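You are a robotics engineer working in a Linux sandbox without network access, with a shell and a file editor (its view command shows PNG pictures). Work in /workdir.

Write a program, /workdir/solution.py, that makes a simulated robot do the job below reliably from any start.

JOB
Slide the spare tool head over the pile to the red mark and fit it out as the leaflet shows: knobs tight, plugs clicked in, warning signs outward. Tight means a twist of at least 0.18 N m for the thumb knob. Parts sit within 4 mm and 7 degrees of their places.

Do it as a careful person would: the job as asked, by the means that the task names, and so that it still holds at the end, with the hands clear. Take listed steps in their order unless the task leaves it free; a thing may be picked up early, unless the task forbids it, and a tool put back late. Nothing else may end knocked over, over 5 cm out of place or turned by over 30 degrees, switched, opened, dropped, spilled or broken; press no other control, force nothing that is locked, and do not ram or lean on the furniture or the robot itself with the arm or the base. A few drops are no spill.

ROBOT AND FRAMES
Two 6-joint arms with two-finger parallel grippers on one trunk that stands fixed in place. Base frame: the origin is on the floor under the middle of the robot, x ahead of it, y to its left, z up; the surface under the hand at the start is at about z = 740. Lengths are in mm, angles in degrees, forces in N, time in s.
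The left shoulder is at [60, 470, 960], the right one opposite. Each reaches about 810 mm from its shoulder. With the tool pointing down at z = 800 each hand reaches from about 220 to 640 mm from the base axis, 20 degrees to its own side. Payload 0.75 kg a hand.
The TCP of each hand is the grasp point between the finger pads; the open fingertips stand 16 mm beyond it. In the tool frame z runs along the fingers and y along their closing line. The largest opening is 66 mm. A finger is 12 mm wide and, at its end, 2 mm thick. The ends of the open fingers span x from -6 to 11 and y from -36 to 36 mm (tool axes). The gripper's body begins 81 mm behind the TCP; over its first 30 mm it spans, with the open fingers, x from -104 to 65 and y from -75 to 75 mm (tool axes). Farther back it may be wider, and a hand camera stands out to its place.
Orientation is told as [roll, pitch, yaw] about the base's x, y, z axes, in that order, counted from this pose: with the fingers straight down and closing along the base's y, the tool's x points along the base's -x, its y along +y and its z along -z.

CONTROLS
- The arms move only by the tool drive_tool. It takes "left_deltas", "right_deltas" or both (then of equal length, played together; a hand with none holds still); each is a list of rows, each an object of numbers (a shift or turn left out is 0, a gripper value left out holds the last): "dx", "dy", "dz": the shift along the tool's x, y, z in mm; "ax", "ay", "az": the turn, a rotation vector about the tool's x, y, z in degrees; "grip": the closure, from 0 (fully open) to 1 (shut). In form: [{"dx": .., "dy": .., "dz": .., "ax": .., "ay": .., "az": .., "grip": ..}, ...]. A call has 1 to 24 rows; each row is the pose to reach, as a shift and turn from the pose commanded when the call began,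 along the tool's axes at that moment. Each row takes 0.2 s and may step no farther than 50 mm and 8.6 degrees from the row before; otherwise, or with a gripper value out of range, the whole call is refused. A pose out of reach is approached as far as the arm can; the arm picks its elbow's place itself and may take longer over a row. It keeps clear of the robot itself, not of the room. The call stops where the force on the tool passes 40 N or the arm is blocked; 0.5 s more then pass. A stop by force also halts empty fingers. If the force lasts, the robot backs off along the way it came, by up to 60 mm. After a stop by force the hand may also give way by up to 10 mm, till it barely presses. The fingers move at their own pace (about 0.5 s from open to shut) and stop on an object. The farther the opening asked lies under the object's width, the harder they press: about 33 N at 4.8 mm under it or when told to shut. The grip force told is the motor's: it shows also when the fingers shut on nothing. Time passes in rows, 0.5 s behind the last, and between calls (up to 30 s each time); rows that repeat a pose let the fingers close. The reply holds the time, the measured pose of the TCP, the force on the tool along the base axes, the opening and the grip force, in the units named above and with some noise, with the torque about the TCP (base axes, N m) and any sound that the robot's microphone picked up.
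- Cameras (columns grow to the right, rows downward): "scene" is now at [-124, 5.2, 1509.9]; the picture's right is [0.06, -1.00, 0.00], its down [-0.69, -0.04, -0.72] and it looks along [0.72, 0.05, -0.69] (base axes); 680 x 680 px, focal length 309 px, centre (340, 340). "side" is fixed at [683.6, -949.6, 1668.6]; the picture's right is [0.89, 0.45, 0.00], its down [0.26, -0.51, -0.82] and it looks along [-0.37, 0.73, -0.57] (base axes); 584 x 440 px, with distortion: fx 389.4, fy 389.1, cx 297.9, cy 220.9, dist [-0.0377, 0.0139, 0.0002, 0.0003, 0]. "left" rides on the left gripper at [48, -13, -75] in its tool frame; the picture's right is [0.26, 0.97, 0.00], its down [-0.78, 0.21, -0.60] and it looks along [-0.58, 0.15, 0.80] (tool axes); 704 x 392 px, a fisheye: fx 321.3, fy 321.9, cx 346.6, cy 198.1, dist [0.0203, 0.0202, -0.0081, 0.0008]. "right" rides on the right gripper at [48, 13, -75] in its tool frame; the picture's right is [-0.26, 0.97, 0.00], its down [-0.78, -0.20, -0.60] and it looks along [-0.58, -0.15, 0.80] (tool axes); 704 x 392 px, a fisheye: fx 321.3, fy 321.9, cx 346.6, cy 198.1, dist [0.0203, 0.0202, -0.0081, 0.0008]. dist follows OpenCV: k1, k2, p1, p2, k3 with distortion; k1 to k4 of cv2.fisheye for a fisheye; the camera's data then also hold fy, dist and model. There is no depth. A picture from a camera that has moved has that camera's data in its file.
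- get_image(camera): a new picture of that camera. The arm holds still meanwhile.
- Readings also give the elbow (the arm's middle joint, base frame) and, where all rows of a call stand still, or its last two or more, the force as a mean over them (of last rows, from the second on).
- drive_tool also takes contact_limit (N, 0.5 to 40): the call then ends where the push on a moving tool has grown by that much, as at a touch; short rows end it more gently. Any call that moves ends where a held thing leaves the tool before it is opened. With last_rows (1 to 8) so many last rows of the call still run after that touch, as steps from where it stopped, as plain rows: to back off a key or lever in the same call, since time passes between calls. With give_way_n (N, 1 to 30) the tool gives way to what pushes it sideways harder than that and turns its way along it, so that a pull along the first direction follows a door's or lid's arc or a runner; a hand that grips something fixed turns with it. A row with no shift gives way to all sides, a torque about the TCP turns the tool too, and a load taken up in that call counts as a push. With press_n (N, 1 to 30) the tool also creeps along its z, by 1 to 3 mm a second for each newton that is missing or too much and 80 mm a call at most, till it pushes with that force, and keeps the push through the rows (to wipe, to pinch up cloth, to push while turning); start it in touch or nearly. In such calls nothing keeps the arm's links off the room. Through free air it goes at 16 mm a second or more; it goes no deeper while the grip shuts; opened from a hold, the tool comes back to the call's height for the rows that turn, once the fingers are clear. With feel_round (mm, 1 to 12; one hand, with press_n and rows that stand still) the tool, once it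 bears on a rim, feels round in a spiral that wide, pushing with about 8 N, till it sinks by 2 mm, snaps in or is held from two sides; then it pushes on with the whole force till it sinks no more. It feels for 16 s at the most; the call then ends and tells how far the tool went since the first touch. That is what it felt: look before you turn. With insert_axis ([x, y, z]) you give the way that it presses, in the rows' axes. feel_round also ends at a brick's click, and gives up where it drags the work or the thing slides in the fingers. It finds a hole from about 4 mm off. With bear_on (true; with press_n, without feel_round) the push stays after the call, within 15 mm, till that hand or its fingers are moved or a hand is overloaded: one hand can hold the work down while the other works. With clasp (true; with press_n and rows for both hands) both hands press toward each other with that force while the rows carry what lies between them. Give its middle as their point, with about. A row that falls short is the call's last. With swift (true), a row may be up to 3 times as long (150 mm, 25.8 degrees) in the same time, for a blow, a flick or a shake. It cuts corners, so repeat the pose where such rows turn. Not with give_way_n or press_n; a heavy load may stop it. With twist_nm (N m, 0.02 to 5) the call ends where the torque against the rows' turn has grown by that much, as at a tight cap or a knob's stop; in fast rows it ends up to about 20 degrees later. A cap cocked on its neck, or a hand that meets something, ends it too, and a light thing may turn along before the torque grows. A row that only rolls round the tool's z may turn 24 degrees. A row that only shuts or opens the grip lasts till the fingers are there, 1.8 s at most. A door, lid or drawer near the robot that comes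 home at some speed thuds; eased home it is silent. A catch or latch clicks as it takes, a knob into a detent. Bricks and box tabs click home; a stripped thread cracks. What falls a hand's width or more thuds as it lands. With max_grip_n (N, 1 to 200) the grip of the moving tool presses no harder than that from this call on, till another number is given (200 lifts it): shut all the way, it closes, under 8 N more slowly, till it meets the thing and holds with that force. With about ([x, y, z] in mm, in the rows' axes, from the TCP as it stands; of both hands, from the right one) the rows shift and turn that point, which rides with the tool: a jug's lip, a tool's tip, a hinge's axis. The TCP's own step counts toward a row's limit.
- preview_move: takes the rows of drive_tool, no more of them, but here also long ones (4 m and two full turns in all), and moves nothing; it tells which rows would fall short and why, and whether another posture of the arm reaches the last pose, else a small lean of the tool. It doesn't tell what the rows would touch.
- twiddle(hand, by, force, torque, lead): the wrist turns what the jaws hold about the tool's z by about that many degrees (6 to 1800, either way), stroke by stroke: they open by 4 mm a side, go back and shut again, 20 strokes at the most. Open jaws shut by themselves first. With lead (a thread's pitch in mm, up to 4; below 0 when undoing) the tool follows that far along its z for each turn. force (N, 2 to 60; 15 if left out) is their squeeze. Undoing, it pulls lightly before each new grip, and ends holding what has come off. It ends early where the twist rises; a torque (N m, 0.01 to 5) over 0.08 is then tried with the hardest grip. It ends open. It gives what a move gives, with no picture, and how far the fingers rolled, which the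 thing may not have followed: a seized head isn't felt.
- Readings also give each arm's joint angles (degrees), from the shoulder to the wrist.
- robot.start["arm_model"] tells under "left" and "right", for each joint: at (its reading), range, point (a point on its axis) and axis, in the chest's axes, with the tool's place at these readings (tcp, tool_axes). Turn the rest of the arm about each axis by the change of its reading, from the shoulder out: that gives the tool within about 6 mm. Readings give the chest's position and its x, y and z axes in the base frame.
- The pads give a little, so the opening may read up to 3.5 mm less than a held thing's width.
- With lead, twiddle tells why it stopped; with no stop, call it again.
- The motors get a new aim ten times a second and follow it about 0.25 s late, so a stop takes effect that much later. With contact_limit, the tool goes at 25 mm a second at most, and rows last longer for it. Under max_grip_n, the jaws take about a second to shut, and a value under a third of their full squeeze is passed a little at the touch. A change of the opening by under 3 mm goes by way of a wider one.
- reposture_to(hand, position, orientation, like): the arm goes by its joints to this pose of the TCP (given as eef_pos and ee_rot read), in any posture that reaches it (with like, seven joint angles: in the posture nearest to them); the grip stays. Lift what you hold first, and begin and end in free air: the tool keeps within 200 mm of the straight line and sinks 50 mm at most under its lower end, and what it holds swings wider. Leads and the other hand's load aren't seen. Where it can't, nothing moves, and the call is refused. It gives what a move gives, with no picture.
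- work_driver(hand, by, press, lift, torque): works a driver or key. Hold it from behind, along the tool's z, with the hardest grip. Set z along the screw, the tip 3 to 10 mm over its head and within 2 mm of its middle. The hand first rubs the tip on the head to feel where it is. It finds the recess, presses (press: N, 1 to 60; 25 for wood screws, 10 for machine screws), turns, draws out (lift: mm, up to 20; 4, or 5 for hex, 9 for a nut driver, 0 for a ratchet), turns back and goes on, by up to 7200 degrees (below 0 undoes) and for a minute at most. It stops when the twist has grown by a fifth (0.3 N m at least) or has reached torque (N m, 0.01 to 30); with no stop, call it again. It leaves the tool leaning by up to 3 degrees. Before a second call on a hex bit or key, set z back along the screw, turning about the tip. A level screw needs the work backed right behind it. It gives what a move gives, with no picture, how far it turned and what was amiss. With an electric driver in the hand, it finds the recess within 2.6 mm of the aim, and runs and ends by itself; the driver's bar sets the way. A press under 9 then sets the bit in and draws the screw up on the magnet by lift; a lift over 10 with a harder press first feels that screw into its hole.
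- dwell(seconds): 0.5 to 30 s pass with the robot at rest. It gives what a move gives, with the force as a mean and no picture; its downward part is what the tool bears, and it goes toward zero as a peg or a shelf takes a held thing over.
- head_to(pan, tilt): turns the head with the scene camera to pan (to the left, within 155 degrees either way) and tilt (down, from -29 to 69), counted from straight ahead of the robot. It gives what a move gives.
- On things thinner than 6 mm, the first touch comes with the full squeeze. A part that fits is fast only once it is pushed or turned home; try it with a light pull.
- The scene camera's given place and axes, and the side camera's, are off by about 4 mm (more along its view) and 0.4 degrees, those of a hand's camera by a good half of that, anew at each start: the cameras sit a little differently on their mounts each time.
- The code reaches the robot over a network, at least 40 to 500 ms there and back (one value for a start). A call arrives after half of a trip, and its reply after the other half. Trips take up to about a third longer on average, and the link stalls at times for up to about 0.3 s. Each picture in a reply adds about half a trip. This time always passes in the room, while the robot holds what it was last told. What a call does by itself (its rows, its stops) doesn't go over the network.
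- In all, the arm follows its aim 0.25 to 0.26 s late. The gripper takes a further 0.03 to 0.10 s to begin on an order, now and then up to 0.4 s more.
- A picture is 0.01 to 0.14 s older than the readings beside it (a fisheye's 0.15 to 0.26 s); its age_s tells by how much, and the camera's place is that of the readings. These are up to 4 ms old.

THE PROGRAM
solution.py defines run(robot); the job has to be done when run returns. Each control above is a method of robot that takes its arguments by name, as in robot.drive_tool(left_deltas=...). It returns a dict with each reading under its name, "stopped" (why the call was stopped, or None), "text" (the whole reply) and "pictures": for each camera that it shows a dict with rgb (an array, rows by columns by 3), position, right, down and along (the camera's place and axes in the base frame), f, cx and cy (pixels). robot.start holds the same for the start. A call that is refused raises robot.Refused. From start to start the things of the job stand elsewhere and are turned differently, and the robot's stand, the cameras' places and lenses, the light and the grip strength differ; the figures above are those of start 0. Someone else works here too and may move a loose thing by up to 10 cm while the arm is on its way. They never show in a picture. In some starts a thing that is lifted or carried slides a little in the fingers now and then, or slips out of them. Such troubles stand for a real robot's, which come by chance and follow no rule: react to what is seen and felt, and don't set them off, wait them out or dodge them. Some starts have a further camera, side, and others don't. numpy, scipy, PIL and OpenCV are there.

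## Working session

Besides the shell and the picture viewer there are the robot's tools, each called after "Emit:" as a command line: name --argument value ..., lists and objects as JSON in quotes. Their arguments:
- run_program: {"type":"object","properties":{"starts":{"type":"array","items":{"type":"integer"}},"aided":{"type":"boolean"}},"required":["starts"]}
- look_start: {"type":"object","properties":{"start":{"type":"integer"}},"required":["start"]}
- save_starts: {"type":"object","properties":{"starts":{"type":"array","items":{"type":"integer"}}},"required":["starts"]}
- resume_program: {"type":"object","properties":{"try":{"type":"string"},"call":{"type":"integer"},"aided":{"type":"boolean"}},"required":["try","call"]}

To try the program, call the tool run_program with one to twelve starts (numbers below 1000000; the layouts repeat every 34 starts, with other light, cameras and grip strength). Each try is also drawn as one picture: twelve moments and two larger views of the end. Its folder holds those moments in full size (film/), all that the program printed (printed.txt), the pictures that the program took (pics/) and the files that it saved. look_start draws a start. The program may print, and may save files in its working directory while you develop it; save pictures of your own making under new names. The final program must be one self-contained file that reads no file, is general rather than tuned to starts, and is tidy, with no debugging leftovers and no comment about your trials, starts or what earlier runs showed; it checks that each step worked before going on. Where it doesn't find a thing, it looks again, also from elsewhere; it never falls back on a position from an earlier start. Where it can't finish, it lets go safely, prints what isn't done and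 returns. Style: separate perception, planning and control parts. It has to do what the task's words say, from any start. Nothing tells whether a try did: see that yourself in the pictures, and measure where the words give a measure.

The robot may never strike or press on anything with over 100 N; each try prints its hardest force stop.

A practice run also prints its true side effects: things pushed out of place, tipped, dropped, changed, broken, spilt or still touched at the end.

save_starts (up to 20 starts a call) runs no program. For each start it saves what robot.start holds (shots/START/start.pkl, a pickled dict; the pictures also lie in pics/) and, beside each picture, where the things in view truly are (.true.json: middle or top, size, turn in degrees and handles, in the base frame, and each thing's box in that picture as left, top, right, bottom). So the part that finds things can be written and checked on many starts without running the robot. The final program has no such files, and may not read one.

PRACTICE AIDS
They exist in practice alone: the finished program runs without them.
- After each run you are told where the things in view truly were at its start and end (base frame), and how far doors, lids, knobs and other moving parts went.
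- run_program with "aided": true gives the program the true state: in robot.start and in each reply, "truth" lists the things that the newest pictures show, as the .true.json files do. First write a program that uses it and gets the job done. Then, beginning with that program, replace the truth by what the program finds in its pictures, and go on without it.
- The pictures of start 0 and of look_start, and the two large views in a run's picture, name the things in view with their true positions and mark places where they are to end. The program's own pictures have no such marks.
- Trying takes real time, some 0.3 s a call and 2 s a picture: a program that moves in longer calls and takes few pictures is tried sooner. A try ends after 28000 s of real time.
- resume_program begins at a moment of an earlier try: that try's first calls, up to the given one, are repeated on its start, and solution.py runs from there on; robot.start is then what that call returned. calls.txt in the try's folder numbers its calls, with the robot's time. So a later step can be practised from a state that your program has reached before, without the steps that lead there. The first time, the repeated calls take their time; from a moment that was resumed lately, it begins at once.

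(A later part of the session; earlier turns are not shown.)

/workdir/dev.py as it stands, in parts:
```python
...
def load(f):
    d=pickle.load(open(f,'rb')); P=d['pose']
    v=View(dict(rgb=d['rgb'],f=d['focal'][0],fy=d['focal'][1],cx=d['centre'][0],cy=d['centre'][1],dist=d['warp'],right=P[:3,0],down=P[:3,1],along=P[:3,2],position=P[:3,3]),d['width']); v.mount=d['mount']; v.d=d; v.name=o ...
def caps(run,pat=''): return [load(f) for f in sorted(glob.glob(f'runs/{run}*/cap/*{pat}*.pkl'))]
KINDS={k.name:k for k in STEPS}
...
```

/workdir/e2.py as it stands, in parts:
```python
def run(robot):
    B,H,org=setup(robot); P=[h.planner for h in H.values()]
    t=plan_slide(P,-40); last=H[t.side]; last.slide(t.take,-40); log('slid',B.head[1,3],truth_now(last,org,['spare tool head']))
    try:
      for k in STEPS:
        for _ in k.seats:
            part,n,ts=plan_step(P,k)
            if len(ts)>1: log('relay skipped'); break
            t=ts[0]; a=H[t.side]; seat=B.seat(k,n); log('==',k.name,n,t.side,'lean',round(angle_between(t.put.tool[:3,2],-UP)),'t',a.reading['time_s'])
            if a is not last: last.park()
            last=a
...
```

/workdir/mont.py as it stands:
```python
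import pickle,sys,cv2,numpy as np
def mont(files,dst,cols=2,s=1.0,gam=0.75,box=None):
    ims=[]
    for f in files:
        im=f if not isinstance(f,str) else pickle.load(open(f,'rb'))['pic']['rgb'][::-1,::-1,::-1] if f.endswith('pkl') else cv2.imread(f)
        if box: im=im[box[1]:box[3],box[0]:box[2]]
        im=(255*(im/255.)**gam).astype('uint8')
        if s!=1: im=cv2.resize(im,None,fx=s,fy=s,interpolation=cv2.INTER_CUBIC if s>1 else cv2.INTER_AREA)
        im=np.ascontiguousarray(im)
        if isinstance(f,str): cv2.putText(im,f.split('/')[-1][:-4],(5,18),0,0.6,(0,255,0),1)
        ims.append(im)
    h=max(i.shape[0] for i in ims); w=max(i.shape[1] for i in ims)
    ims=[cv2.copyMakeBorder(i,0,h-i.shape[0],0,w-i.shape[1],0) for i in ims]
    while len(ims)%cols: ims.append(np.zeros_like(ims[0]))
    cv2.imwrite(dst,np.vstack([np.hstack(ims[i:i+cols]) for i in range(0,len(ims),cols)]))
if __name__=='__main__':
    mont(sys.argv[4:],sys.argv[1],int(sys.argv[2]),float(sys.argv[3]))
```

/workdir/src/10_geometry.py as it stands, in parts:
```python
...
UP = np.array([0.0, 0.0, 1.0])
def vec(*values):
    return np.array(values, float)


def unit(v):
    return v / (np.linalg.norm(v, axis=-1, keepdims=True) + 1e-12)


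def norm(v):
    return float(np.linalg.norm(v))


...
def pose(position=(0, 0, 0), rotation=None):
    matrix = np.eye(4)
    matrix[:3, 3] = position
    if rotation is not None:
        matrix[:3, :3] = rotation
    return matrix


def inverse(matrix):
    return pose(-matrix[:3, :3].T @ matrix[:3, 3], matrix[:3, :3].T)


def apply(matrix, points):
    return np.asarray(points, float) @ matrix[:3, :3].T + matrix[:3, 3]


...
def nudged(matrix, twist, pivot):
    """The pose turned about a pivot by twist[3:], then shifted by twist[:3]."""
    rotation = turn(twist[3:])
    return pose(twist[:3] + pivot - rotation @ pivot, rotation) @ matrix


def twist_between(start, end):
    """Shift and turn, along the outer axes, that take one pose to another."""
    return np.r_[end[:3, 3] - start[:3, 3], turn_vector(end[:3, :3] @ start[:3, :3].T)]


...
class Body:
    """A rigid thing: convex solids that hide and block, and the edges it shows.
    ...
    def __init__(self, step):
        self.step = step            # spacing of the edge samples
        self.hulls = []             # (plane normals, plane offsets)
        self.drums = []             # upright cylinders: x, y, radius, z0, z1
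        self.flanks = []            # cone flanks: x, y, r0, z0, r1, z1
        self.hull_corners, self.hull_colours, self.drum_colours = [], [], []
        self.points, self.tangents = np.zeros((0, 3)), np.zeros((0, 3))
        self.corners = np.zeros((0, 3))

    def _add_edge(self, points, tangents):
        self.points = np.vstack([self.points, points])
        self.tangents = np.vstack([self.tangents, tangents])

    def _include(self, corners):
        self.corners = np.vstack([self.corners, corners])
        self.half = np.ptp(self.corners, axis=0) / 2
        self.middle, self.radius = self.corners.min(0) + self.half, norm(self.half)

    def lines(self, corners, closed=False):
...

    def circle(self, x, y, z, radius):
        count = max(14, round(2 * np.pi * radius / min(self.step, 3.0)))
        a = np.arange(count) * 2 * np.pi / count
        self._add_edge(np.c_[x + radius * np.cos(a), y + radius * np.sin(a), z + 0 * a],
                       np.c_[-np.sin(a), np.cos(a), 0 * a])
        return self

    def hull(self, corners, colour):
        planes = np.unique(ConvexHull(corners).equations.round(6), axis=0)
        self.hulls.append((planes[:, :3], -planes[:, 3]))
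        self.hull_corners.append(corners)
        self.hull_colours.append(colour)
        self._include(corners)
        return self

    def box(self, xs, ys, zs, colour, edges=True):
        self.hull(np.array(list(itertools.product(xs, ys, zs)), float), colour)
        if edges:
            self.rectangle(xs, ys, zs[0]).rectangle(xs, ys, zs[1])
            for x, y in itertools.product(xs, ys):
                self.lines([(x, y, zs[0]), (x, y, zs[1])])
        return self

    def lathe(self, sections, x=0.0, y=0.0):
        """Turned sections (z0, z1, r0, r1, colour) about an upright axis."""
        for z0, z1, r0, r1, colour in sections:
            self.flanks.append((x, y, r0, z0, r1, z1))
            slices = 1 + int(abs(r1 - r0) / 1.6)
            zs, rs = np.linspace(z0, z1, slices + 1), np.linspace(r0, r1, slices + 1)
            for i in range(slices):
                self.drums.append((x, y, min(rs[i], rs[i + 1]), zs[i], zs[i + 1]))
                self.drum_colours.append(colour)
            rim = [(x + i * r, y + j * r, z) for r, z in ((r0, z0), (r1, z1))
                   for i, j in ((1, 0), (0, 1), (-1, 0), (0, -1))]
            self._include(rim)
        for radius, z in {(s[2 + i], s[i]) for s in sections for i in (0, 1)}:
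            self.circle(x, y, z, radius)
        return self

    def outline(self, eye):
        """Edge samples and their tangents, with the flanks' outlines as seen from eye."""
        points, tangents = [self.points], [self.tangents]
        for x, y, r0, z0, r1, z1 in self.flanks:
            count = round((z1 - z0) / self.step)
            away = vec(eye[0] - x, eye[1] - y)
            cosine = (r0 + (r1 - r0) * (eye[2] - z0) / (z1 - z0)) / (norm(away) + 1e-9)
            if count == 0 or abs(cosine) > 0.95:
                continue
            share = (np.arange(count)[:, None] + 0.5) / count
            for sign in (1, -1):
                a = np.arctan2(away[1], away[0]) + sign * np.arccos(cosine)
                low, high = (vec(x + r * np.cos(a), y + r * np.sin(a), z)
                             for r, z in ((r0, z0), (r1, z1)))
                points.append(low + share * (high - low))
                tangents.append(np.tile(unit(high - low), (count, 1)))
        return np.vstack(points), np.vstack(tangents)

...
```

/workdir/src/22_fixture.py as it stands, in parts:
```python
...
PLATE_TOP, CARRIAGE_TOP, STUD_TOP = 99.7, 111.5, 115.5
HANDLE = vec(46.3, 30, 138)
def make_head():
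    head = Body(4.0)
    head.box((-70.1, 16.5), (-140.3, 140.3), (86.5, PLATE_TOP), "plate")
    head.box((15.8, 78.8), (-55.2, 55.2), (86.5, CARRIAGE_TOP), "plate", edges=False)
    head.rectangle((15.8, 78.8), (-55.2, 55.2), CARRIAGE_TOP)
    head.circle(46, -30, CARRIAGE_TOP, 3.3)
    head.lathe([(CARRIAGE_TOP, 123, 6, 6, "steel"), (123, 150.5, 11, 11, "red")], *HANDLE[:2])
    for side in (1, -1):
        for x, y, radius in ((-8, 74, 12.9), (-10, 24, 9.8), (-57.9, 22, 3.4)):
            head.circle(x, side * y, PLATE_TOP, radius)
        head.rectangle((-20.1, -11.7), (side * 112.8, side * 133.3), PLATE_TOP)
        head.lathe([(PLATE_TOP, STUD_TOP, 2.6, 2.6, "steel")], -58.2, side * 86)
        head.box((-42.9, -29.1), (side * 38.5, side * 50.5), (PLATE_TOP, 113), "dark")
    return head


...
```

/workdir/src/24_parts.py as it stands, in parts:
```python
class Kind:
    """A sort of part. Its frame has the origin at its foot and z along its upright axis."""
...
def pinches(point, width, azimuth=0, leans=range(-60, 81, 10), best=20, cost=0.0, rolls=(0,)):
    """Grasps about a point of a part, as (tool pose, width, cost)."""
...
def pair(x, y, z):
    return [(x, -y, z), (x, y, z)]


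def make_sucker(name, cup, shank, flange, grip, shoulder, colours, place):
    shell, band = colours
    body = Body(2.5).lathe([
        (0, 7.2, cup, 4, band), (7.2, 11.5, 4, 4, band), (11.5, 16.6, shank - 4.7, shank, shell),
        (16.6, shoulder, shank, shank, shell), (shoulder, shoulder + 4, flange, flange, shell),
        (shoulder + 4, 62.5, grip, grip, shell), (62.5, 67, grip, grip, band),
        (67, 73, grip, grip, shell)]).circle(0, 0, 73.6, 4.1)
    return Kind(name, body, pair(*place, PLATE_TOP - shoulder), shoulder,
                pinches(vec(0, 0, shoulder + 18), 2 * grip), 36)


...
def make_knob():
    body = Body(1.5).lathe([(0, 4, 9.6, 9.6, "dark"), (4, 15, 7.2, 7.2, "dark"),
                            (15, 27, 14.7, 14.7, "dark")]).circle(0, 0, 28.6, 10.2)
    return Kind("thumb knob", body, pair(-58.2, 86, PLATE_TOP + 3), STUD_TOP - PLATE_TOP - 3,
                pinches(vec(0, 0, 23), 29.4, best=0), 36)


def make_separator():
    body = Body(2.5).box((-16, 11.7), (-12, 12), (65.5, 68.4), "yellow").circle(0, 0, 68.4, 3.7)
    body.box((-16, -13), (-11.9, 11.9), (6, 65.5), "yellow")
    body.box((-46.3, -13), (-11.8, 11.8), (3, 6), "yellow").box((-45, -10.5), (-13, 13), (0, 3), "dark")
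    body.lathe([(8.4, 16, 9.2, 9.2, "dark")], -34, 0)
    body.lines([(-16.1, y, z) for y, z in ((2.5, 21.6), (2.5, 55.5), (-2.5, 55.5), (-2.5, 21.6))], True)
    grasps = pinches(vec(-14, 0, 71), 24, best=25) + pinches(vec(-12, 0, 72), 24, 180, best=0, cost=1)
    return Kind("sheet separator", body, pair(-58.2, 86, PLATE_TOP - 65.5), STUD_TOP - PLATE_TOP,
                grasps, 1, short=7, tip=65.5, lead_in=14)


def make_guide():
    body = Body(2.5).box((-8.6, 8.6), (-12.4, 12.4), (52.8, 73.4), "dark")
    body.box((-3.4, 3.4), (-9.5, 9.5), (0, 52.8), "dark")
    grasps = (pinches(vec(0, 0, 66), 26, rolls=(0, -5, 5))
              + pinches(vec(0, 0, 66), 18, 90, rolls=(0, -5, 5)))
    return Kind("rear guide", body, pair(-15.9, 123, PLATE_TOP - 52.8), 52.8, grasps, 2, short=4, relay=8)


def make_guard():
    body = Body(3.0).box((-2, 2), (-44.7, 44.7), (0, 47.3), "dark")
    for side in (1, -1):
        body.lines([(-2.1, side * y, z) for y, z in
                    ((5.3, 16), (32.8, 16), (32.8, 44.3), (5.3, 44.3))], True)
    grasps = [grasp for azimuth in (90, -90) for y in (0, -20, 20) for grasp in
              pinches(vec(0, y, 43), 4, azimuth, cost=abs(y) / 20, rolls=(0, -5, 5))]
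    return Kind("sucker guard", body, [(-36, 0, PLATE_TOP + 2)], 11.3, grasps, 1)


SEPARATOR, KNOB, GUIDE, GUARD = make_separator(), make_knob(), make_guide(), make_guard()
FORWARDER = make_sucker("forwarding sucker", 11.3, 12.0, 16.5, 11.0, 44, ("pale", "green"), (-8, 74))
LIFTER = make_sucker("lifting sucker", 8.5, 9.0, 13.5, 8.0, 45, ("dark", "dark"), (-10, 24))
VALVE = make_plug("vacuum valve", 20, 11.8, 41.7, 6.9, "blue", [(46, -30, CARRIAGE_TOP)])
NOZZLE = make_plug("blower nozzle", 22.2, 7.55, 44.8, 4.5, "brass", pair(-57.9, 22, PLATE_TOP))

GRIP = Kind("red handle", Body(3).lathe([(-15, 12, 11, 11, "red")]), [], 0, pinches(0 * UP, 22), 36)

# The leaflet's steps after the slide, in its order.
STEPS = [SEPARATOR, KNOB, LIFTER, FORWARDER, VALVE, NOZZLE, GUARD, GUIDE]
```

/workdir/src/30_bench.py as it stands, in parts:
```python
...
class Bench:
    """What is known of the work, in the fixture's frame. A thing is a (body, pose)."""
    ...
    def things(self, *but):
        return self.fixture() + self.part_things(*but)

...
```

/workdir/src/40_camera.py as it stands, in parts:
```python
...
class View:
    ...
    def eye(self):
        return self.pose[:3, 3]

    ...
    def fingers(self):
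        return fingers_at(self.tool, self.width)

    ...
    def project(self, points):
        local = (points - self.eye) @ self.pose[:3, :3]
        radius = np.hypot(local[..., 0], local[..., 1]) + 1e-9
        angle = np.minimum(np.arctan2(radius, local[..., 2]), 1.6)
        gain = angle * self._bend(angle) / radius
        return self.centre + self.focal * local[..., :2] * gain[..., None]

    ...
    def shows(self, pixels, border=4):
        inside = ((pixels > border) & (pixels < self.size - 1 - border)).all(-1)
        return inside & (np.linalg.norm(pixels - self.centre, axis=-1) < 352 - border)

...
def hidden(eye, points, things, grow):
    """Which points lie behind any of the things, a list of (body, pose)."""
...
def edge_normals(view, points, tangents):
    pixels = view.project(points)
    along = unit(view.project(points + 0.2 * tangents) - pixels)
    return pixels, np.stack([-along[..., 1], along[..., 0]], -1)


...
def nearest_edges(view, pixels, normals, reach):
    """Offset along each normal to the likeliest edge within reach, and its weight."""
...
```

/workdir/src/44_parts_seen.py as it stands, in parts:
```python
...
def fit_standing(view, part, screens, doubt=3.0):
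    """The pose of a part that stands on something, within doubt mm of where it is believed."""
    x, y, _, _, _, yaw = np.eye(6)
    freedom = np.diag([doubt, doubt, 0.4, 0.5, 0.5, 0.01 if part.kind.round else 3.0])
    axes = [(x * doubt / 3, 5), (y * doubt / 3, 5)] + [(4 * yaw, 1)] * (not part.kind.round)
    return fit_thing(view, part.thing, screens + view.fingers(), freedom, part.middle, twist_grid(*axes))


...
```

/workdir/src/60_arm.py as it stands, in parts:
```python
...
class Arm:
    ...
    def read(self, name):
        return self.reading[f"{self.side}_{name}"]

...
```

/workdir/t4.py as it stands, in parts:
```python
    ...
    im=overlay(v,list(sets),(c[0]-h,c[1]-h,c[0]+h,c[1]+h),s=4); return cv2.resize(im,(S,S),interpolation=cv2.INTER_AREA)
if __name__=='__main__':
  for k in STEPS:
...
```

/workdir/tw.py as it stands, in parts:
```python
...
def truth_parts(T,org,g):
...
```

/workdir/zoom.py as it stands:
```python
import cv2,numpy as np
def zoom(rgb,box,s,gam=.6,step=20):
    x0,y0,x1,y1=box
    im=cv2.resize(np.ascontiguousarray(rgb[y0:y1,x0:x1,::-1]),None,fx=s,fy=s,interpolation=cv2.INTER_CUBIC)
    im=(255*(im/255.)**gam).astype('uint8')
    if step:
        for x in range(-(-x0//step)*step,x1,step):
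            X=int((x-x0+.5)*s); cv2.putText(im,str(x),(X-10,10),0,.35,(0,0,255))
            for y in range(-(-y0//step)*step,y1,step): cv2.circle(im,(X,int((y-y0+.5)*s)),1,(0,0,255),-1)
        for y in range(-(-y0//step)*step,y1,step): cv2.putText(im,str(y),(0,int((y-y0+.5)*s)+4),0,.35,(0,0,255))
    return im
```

View /workdir/v/a.png

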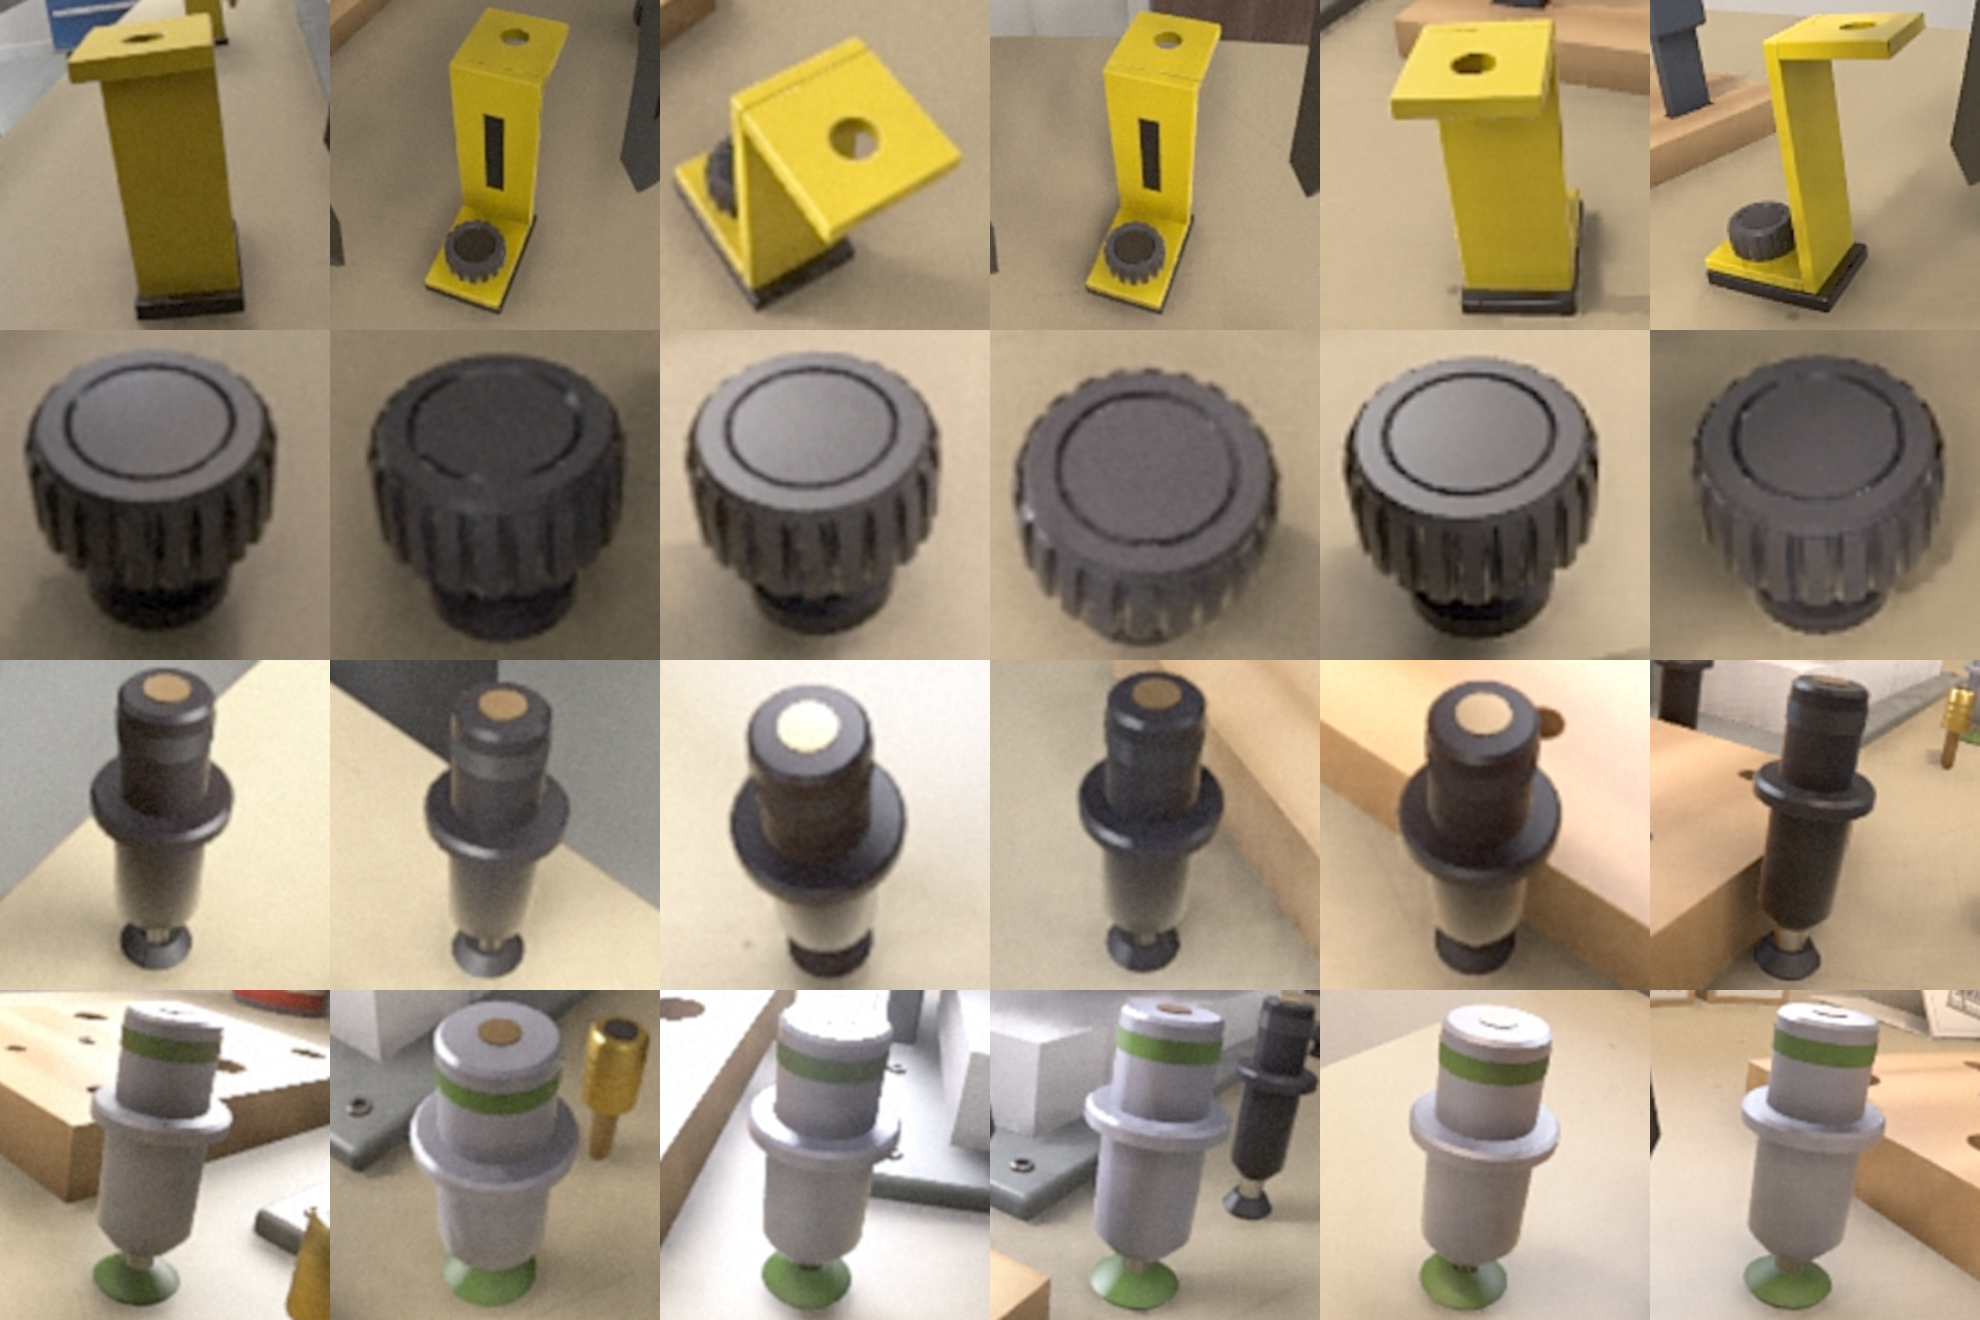

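View /workdir/v/b.png

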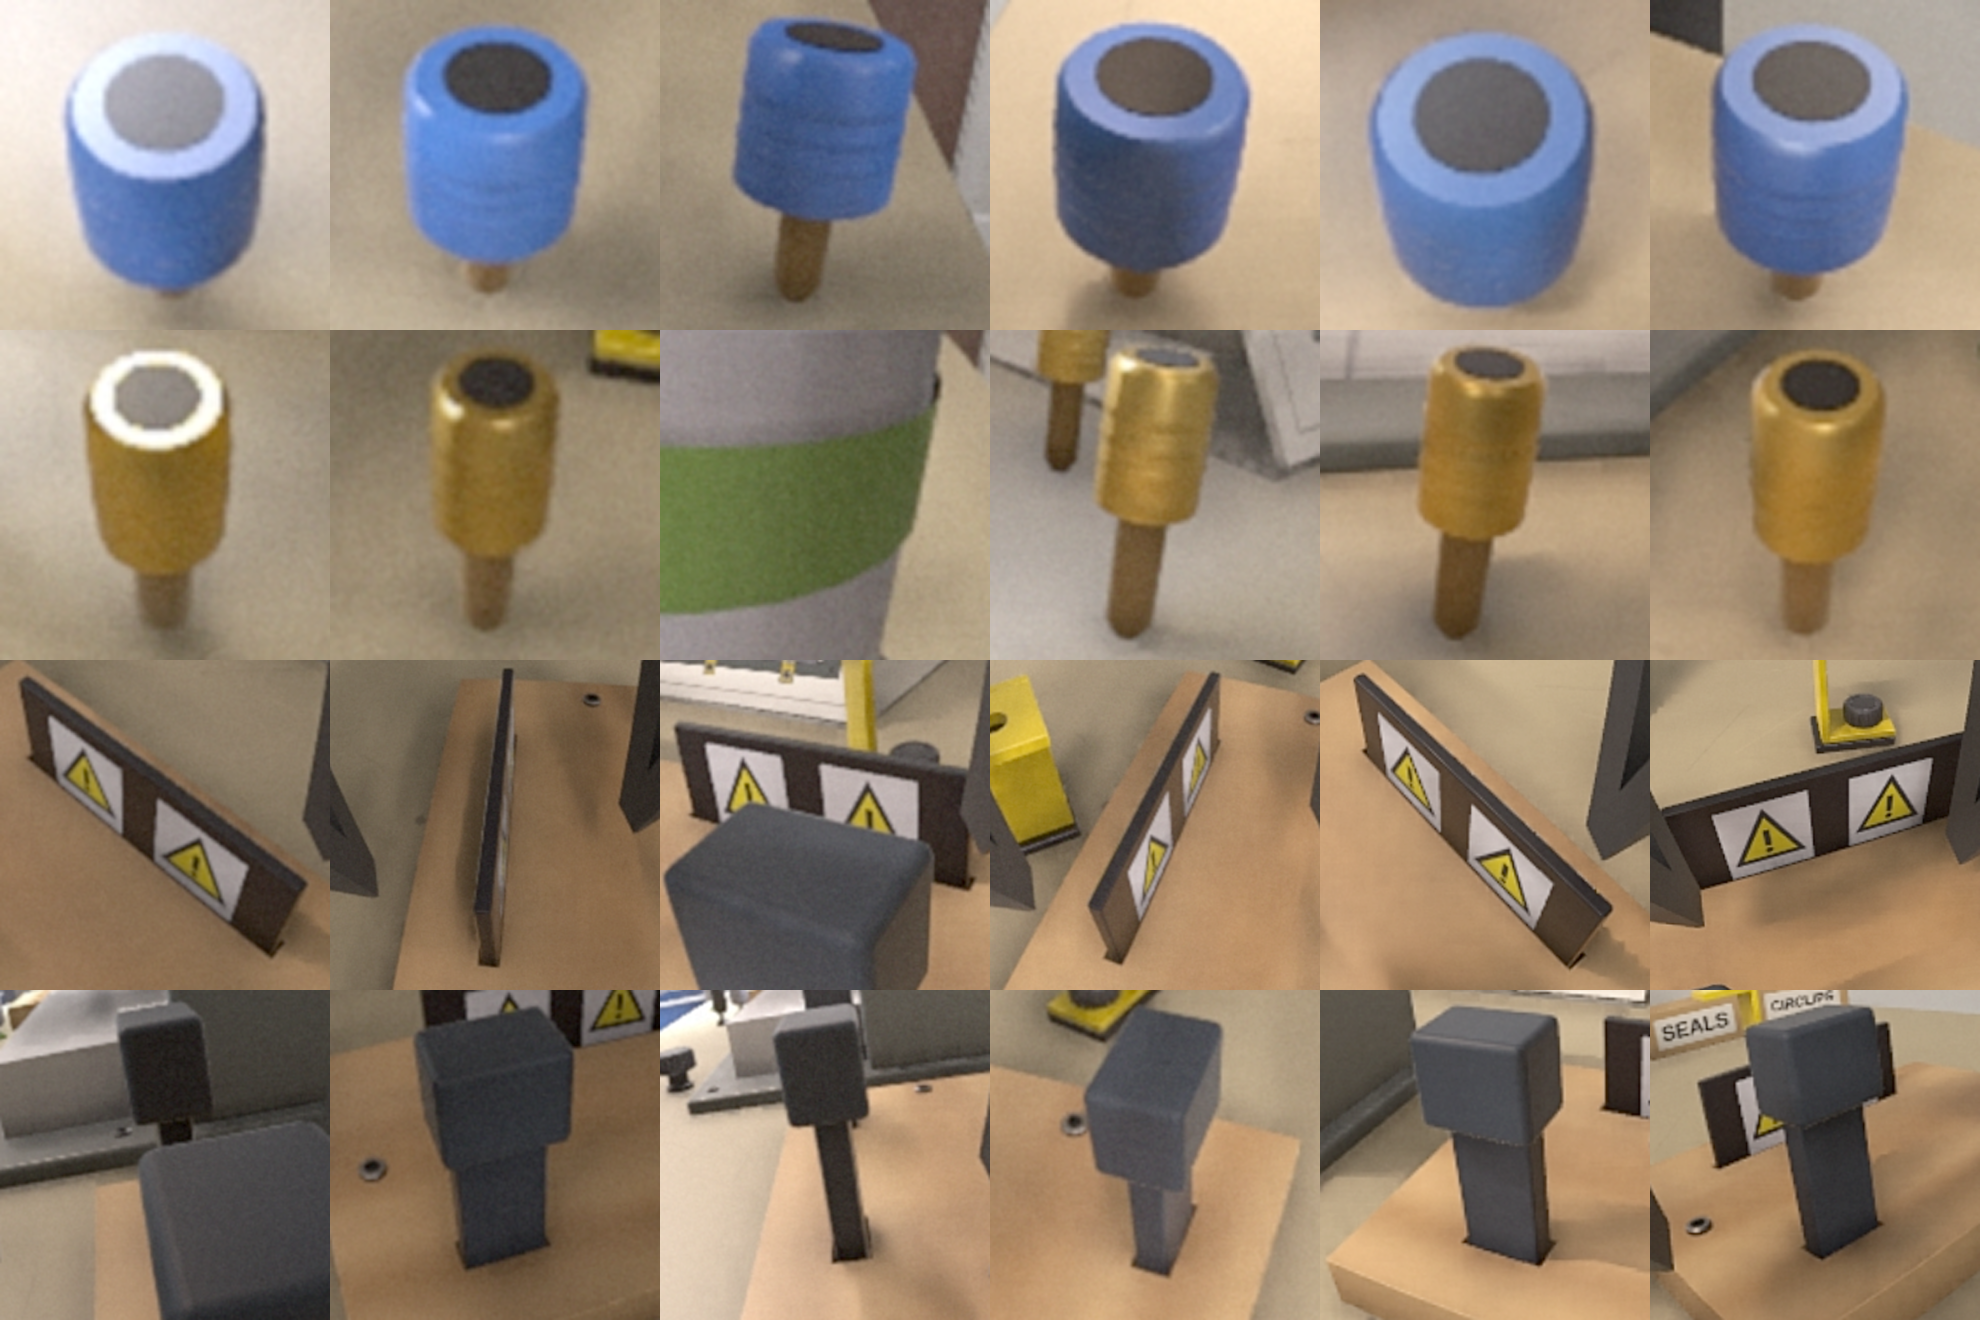

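```bash
cd /workdir && python - <<'E'
s=open('src/10_geometry.py').read()
a=s.index("    def _add_edge("); b=s.index("    def _include(")
s=s[:a]+'''    def _add_edge(self, points, tangents, faces=0.0):
        self.points = np.vstack([self.points, points])
        self.tangents = np.vstack([self.tangents, tangents])
        self.faces = np.vstack([self.faces, faces + np.zeros((len(points), 2, 3))])

'''+s[b:]
s=s.replace('''        self.corners = np.zeros((0, 3))
''','''        self.faces = np.zeros((0, 2, 3))    # the normals beside an edge that shows only in outline
        self.corners = np.zeros((0, 3))
''')
a=s.index("    def circle("); b=s.index("    def hull(")
s=s[:a]+'''    def circle(self, x, y, z, radius, slopes=np.zeros((2, 2))):
        """A level circle. With the (outward, upward) normals beside it, it shows only in outline."""
        count = max(14, round(2 * np.pi * radius / min(self.step, 3.0)))
        a = np.arange(count) * 2 * np.pi / count
        out = np.c_[np.cos(a), np.sin(a), 0 * a]
        self._add_edge((x, y, z) + radius * out, np.cross(UP, out),
                       out[:, None] * slopes[:, :1] + UP * slopes[:, 1:])
        return self

'''+s[b:]
a=s.index("    def lathe("); b=s.index("    def outline(")
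s=s[:a]+'''    def lathe(self, profile, x=0.0, y=0.0):
        """A turned solid, from points (radius, z, colour from there on) that run upward."""
        points = vec((0, profile[0][1]), *[point[:2] for point in profile], (0, profile[-1][1]))
        slopes = unit(np.diff(points, axis=0)[:, ::-1] * (1, -1))
        for i, (radius, z, colour) in enumerate(profile):
            same = colour == profile[max(i - 1, 0)][2]
            self.circle(x, y, z, radius, slopes[i:i + 2] * same)
            self._include([(x + u * radius, y + v * radius, z) for u in (1, -1) for v in (1, -1)])
        for (r0, z0, colour), (r1, z1, _) in zip(profile, profile[1:]):
            if z1 > z0:
                self.flanks.append((x, y, r0, z0, r1, z1))
                slices = 1 + int(abs(r1 - r0) / 1.6)
                zs, rs = np.linspace(z0, z1, slices + 1), np.linspace(r0, r1, slices + 1)
                self.drums += [(x, y, min(rs[i:i + 2]), *zs[i:i + 2]) for i in range(slices)]
                self.drum_colours += [colour] * slices
        return self

    def strip(self, section, half):
        """The edges of a section of (x, z) points, drawn out by half to either side."""
        for side in (half, -half):
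            self.lines([(x, side, z) for x, z in section], True)
        for x, z in section:
            self.lines([(x, -half, z), (x, half, z)])
        return self

'''+s[b:]
s=s.replace('''        points, tangents = [self.points], [self.tangents]
''','''        shown = np.einsum("pfi,pi->pf", self.faces, eye - self.points).prod(1) <= 0
        points, tangents = [self.points[shown]], [self.tangents[shown]]
''')
open('src/10_geometry.py','w').write(s)
s=open('src/22_fixture.py').read()
s=s.replace('''    head.lathe([(CARRIAGE_TOP, 123, 6, 6, "steel"), (123, 150.5, 11, 11, "red")], *HANDLE[:2])''','''    head.lathe([(6, CARRIAGE_TOP, "steel"), (6, 123, "steel"), (10.5, 123, "red"), (12, 124.5, "red"),
                (12, 148.5, "red"), (9.5, 151.5, "red")], *HANDLE[:2])''')
s=s.replace('''head.lathe([(PLATE_TOP, STUD_TOP, 2.6, 2.6, "steel")], -58.2, side * 86)''','''head.lathe([(2.6, PLATE_TOP, "steel"), (2.6, STUD_TOP, "steel")], -58.2, side * 86)''')
open('src/22_fixture.py','w').write(s)
s=open('src/24_parts.py').read()
a=s.index("def make_sucker("); b=s.index("# The leaflet's steps")
s=s[:a]+'''def make_sucker(name, cup, shank, flange, grip, colours, place):
    shell, band, rubber = colours
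    body = Body(2.0).lathe([
        (cup, 0, rubber), (cup, 0.6, rubber), (3.8, 7.0, "brass"), (3.8, 11.5, shell),
        (shank - 4.7, 11.5, shell), (shank, 16.6, shell), (shank, 44.5, shell), (flange, 44.5, shell),
        (flange, 48, shell), (flange - 1, 49, shell), (grip, 49, shell), (grip, 62.5, band),
        (grip, 67.2, shell), (grip, 72, shell), (grip - 1.2, 73.4, shell), (4.1, 73.6, "brass")])
    return Kind(name, body, pair(*place, PLATE_TOP - 44.5), 44.5, pinches(vec(0, 0, 62.5), 2 * grip), 36)


def make_plug(name, stem, radius, top, spot, colour, places):
    body = Body(1.5).lathe([
        (1.8, 0, "bronze"), (3.2, 2, "bronze"), (3.2, stem, colour), (radius, stem, colour),
        (radius, top - 2, colour), (radius - 1.5, top, colour), (spot, top, "dark")])
    return Kind(name, body, [vec(*place) - stem * UP for place in places], stem,
                pinches(vec(0, 0, stem + 14), 2 * radius), 36, relay=8)


def make_knob():
    body = Body(1.5).lathe([(9.6, 0, "dark"), (9.6, 4, "dark"), (7.2, 4, "dark"), (7.2, 15, "dark"),
                            (14.7, 15, "dark"), (14.7, 26.5, "dark"), (13.5, 28, "lid")])
    return Kind("thumb knob", body, pair(-58.2, 86, PLATE_TOP + 3), STUD_TOP - PLATE_TOP - 3,
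                pinches(vec(0, 0, 23), 29.4, best=0), 36)


def make_separator():
    body = Body(2.5)
    for xs, zs in (((-16, 11.7), (65.5, 68.4)), ((-16, -13), (6, 65.5)), ((-46.3, -13), (3, 6))):
        body.box(xs, (-12, 12), zs, "yellow", edges=False)
    body.strip([(11.7, 65.5), (11.7, 68.4), (-16, 68.4), (-16, 6), (-46.3, 6), (-46.3, 3), (-13, 3),
                (-13, 65.5)], 12).circle(0, 0, 68.4, 3.7)
    body.box((-45, -10.5), (-13, 13), (0, 3), "dark").lathe([(9.2, 8.4, "dark"), (9.2, 16, "dark")], -34, 0)
    body.lines([(-16.1, y, z) for y, z in ((2.5, 21.6), (2.5, 55.5), (-2.5, 55.5), (-2.5, 21.6))], True)
    grasps = pinches(vec(-14, 0, 71), 24, best=25) + pinches(vec(-12, 0, 72), 24, 180, best=0, cost=1)
    return Kind("sheet separator", body, pair(-58.2, 86, PLATE_TOP - 65.5), STUD_TOP - PLATE_TOP,
                grasps, 1, short=7, tip=65.5, lead_in=14)


'''+s[s.index("def make_guide("):s.index("SEPARATOR, KNOB, GUIDE")]+'''SEPARATOR, KNOB, GUIDE, GUARD = make_separator(), make_knob(), make_guide(), make_guard()
FORWARDER = make_sucker("forwarding sucker", 11.3, 12, 16.5, 11, ("pale", "green", "green"), (-8, 74))
LIFTER = make_sucker("lifting sucker", 8.5, 9, 13.5, 8, ("dark", "dark", "dark"), (-10, 24))
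VALVE = make_plug("vacuum valve", 20, 11.8, 42.3, 6.9, "blue", [(46, -30, CARRIAGE_TOP)])
NOZZLE = make_plug("blower nozzle", 22.2, 7.55, 45.5, 4.5, "brass", pair(-57.9, 22, PLATE_TOP))
GRIP = Kind("red handle", Body(3).lathe([(12, -15, "red"), (12, 12, "red")]), [], 0, pinches(0 * UP, 24), 36)

'''+s[b:]
open('src/24_parts.py','w').write(s)
E
cat > pb.py <<'E'
"bundle adjustment of part dimensions on close views"
from dev import *
import dev
def sucker(p,c):
    shell,band,rubber=c
    return Body(2.0).lathe([(p['cup'],0,rubber),(p['cup'],p['lip'],rubber),(p['neck'],p['zneck'],'brass'),(p['neck'],p['z1'],shell),(p['lead'],p['z1'],shell),(p['shank'],p['z2'],shell),(p['shank'],p['zs'],shell),(p['flange'],p['zs'],shell),(p['flange'],p['zf']-p['cf'],shell),(p['flange']-p['cf'],p['zf'],shell),(p['grip'],p['zf'],shell),(p['grip'],p['b0'],band),(p['grip'],p['b1'],shell),(p['grip'],p['top']-p['cz'],shell),(p['grip']-p['cr'],p['top'],shell),(p['spot'],p['zspot'],'brass')])
def plug(p,colour):
    return Body(1.5).lathe([(p['tip'],0,'bronze'),(p['stem'],p['ztip'],'bronze'),(p['stem'],p['zs'],colour),(p['r'],p['zs'],colour),(p['r'],p['top']-p['cz'],colour),(p['r']-p['cr'],p['top'],colour),(p['spot'],p['zspot'],'dark')])
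def knob(p):
    return Body(1.5).lathe([(p['foot'],0,'dark'),(p['foot'],p['zf'],'dark'),(p['neck'],p['zf'],'dark'),(p['neck'],p['z1'],'dark'),(p['r'],p['z1'],'dark'),(p['r'],p['z2'],'dark'),(p['rt'],p['top'],'lid')])
def sep(p):
    b=Body(2.5); w=p['w']; x0,x1,x2,x3,z0,z1,z2,z3=[p[k] for k in 'x0 x1 x2 x3 z0 z1 z2 z3'.split()]
    for xs,zs in(((x1,x3),(z2,z3)),((x1,x2),(z1,z2)),((x0,x2),(z0,z1))): b.box(xs,(-w,w),zs,'yellow',edges=False)
    b.strip([(x3,z2),(x3,z3),(x1,z3),(x1,z1),(x0,z1),(x0,z0),(x2,z0),(x2,z2)],w).circle(0,0,z3,p['hole'])
    b.box((p['p0'],p['p1']),(-p['pw'],p['pw']),(0,z0),'dark').lathe([(p['kr'],p['k0'],'dark'),(p['kr'],p['k1'],'dark')],p['kx'],0)
    return b.lines([(x1-.1,y,z) for y,z in((p['sw'],p['s0']),(p['sw'],p['s1']),(-p['sw'],p['s1']),(-p['sw'],p['s0']))],True)
def guide(p): return Body(2.5).box((-p['a'],p['a']),(-p['b'],p['b']),(p['z0'],p['top']),'dark').box((-p['c'],p['c']),(-p['d'],p['d']),(p['foot'],p['z0']),'dark')
def guard(p):
    b=Body(3.0).box((-p['t'],p['t']),(-p['w'],p['w']),(p['foot'],p['top']),'dark')
    for s in(1,-1): b.lines([(-p['t']-.1,s*y,z) for y,z in((p['y0'],p['z0']),(p['y1'],p['z0']),(p['y1'],p['z1']),(p['y0'],p['z1']))],True)
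    return b
S=dict(lip=.6,neck=3.8,zneck=7,z1=11.5,z2=16.6,zs=44.5,zf=49,cf=1,b0=62.5,b1=67.2,top=73.4,cz=1.4,cr=1.2,spot=4.1,zspot=73.6)
M={'forwarding sucker':(lambda p:sucker(p,('pale','green','green')),dict(S,cup=11.3,lead=7.3,shank=12,flange=16.5,grip=11)),
'lifting sucker':(lambda p:sucker(p,('dark',)*3),dict(S,cup=8.5,lead=4.3,shank=9,flange=13.5,grip=8)),
'vacuum valve':(lambda p:plug(p,'blue'),dict(tip=1.8,stem=3.2,ztip=2,zs=20,r=11.8,top=42.3,cz=2,cr=1.5,spot=6.9,zspot=42.4)),
'blower nozzle':(lambda p:plug(p,'brass'),dict(tip=1.8,stem=3.2,ztip=2,zs=22.2,r=7.55,top=45.5,cz=2,cr=1.5,spot=4.5,zspot=45.6)),
'thumb knob':(knob,dict(foot=9.6,zf=4,neck=7.2,z1=15,r=14.7,z2=26.5,rt=13.5,top=28)),
'sheet separator':(sep,dict(w=12,x0=-46.3,x1=-16,x2=-13,x3=11.7,z0=3,z1=6,z2=65.5,z3=68.4,hole=3.7,p0=-45,p1=-10.5,pw=13,kr=9.2,k0=8.4,k1=16,kx=-34,sw=2.5,s0=21.6,s1=55)),
'rear guide':(guide,dict(a=8.6,b=12.4,z0=52.8,top=73.4,c=3.4,d=9.5,foot=0)),
'sucker guard':(guard,dict(t=2,w=44.7,top=47.3,y0=5.3,y1=32.8,z0=16,z1=44.3,foot=0))}
if os.path.exists('pb.json'):
    for k,p in json.load(open('pb.json')).items(): M[k][1].update({a:b for a,b in p.items() if a in M[k][1]})
def solve(name,V,HV=(),quiet=False):
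    make,p=M[name]; p=dict(p); keys=list(p); p0=np.array([p[k] for k in keys],float); th=p0.copy(); kind=KINDS[name]
    groups=sorted({v.group for v in V}); nk=len(keys); racked=name in('rear guide','sucker guard')
    gsig=np.array([3,3,.25,1.5 if racked else .02,1.5 if racked else .02,.02 if kind.round else 3]); vsig=np.array([.35,.35,.35,.08,.08,.08]); hsig=np.array([3,3,3,3,5,.02 if kind.round else 3])
    g={k:np.zeros(6) for k in groups}; c=[np.zeros(6) for v in V]; h=[np.zeros(6) for v in HV]; W={v.group:v.start for v in V}
    N=nk+6*len(groups)+6*len(V)+6*len(HV); sig=np.r_[np.full(nk,1.0),np.tile(gsig,len(groups)),np.tile(vsig,len(V)),np.tile(hsig,len(HV))]
    for reach in(3,3,2,2,1.5,1.5,1.5):
        body=make(dict(zip(keys,th))); alts=[make(dict(zip(keys,th+1e-4*e))) for e in np.eye(nk)]
        A=np.diag(sig**-2.); b=-np.r_[th-p0,np.concatenate([g[k] for k in groups]),np.concatenate(c+h)]/sig**2; res=[]; sup=[]
        for i,v in enumerate(list(V)+list(HV)):
            held=i>=len(V)
            if held: w=nudged(v.d['where'],h[i-len(V)],apply(v.d['where'],kind.middle))
            else: w=nudged(W[v.group],g[v.group],W[v.group][:3,3]); v.pose=nudged(v.pose0,c[i],v.pose0[:3,3])
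            v.w=w; e=apply(inverse(w),v.eye); P,T=body.outline(e); Pw=apply(w,P); Tw=T@w[:3,:3].T
            keep=v.shows(v.project(Pw))&(np.abs((unit(Pw-v.eye)*Tw).sum(1))<.97)&~hidden(v.eye,Pw,[(body,w)],-.15)&~hidden(v.eye,Pw,v.screens+v.fingers(),1.)
            if keep.sum()<10: sup.append(0); continue
            Pw,Tw=Pw[keep],Tw[keep]; px,n=edge_normals(v,Pw,Tw); off,wt=nearest_edges(v,px,n,reach)
            pull=np.stack([((v.project(Pw+.1*a)-px)*n).sum(1)*10 for a in np.eye(3)],1); J=np.zeros((len(Pw),N))
            for j,alt in enumerate(alts):
                Q=alt.outline(e)[0]
                if len(Q)==len(P): J[:,j]=(((Q-P)[keep]/1e-4).clip(-3,3)@w[:3,:3].T*pull).sum(1)
            def tw(piv): return np.c_[pull,np.radians(np.cross(Pw-piv,pull))]
            o=nk+6*len(groups)+6*i
            if held: J[:,o:o+6]=tw(apply(w,kind.middle))
            else: k=nk+6*groups.index(v.group); J[:,k:k+6]=tw(w[:3,3]); J[:,o:o+6]=-tw(v.eye)
            t=wt/(1+(off/(.45*reach))**2)**2; A+=J.T@(J*t[:,None]); b+=J.T@(t*off); res.append((off,wt)); sup.append(np.mean(wt*(abs(off)<1)))
        d=np.linalg.solve(A,b); th+=d[:nk]
        for j,k in enumerate(groups): g[k]=g[k]+d[nk+6*j:nk+6*j+6]
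        o=nk+6*len(groups); c=[x+d[o+6*i:o+6*i+6] for i,x in enumerate(c)]; o+=6*len(V); h=[x+d[o+6*i:o+6*i+6] for i,x in enumerate(h)]
    off,wt=map(np.concatenate,zip(*res)); sd=np.sqrt(np.diag(np.linalg.inv(A)))[:nk]; m=abs(off)<1
    print(name,'rms %.3f sup %.3f'%(np.sqrt((wt*off**2)[m].sum()/wt[m].sum()),np.mean(sup)),'z',[round(g[k][2],2) for k in groups],'cam',np.std(c,0)[:3]); print('  ',' '.join(f'{k}={x:.2f}'+('?' if s>.25 else '') for k,x,s in zip(keys,th,sd)))
    return dict(zip(keys,map(float,th))),body
def data(name):
    V=[]
    for s in(9,13,3):
        from truth import things
        from tw import truth_parts
        T=things(s); hd=[t for t in T if t['name']=='spare tool head'][0]; org=np.array([hd['centre'][0]+1,hd['centre'][1]-1,740.]); B=Bench(pose(-org)); B.parts=truth_parts(T,org,globals())
        W=[v for v in caps(f'019_start{s}','close') if v.d['kind']==name]
        if len(W)<3: continue
        part=min(B.parts,key=lambda p:norm(p.pose[:3,3]-W[0].d['where'][:3,3])); ds=[]
        for v in W: v.group=s; v.pose0=v.pose.copy(); v.screens=B.things(part); ds.append(twist_between(part.pose,fit_standing(v,part,v.screens)[0]))
        for v in W: v.start=nudged(part.pose,np.median(ds,0)*(1,1,0,0,0,1),part.pose[:3,3])
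        V+=W
    return V
if __name__=='__main__':
    out={}
    for name in M:
        out[name],body=solve(name,data(name))
    json.dump(out,open('pb.json','w'))
E
python pb.py
```

```text
forwarding sucker rms 0.380 sup 0.672 z [np.float64(0.46), np.float64(-0.34), np.float64(0.37)] cam [0.11 0.19 0.17]
   lip=0.51 neck=3.88 zneck=5.50? z1=11.67? z2=17.16 zs=46.68 zf=49.61 cf=-0.02 b0=63.85 b1=68.52 top=73.00 cz=1.08 cr=0.86 spot=4.10? zspot=73.60? cup=11.79 lead=7.29? shank=12.35 flange=16.98 grip=11.59
lifting sucker rms 0.427 sup 0.726 z [np.float64(0.02), np.float64(0.09), np.float64(0.21)] cam [0.34 0.19 0.26]
   lip=1.13? neck=4.16 zneck=5.73 z1=12.17 z2=16.79 zs=46.63 zf=50.42? cf=0.44? b0=62.50? b1=67.20? top=73.07 cz=1.01 cr=1.02? spot=4.17 zspot=73.70 cup=8.51 lead=4.18 shank=9.02 flange=13.59 grip=8.22
vacuum valve rms 0.331 sup 0.870 z [np.float64(0.07), np.float64(-0.22)] cam [0.21 0.07 0.15]
   tip=2.37 stem=3.62 ztip=2.15? zs=19.47 r=11.86 top=41.80 cz=1.57 cr=0.89 spot=7.10 zspot=42.22
blower nozzle rms 0.357 sup 0.720 z [np.float64(0.05), np.float64(0.04)] cam [0.11 0.18 0.15]
   tip=2.23 stem=3.58 ztip=2.11? zs=23.59 r=7.80 top=45.27? cz=1.51? cr=1.78? spot=4.65 zspot=46.39
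thumb knob rms 0.408 sup 0.753 z [np.float64(-0.18), np.float64(-0.17), np.float64(0.05)] cam [0.28 0.21 0.17]
   foot=9.76 zf=4.01 neck=7.04 z1=15.10 r=14.70 z2=25.79 rt=13.02 top=28.03
sheet separator rms 0.490 sup 0.643 z [np.float64(-0.24), np.float64(0.21), np.float64(0.23)] cam [0.23 0.19 0.22]
   w=11.76 x0=-46.53 x1=-16.05 x2=-13.18 x3=11.14 z0=3.55 z1=5.10 z2=64.96 z3=68.37 hole=3.64 p0=-44.91 p1=-9.85 pw=12.94 kr=9.10 k0=8.44 k1=15.60 kx=-33.98 sw=2.67 s0=22.30 s1=53.97
rear guide rms 0.419 sup 0.617 z [np.float64(-0.06), np.float64(-0.01), np.float64(0.01)] cam [0.26 0.15 0.16]
   a=8.41 b=12.36 z0=52.24 top=73.03 c=3.50 d=9.41 foot=-0.00?
sucker guard rms 0.393 sup 0.781 z [np.float64(-0.18), np.float64(0.11), np.float64(-0.05)] cam [0.18 0.13 0.13]
   t=1.68 w=44.56 top=46.79 y0=5.68 y1=32.57 z0=15.46? z1=43.39 foot=-0.00?
```

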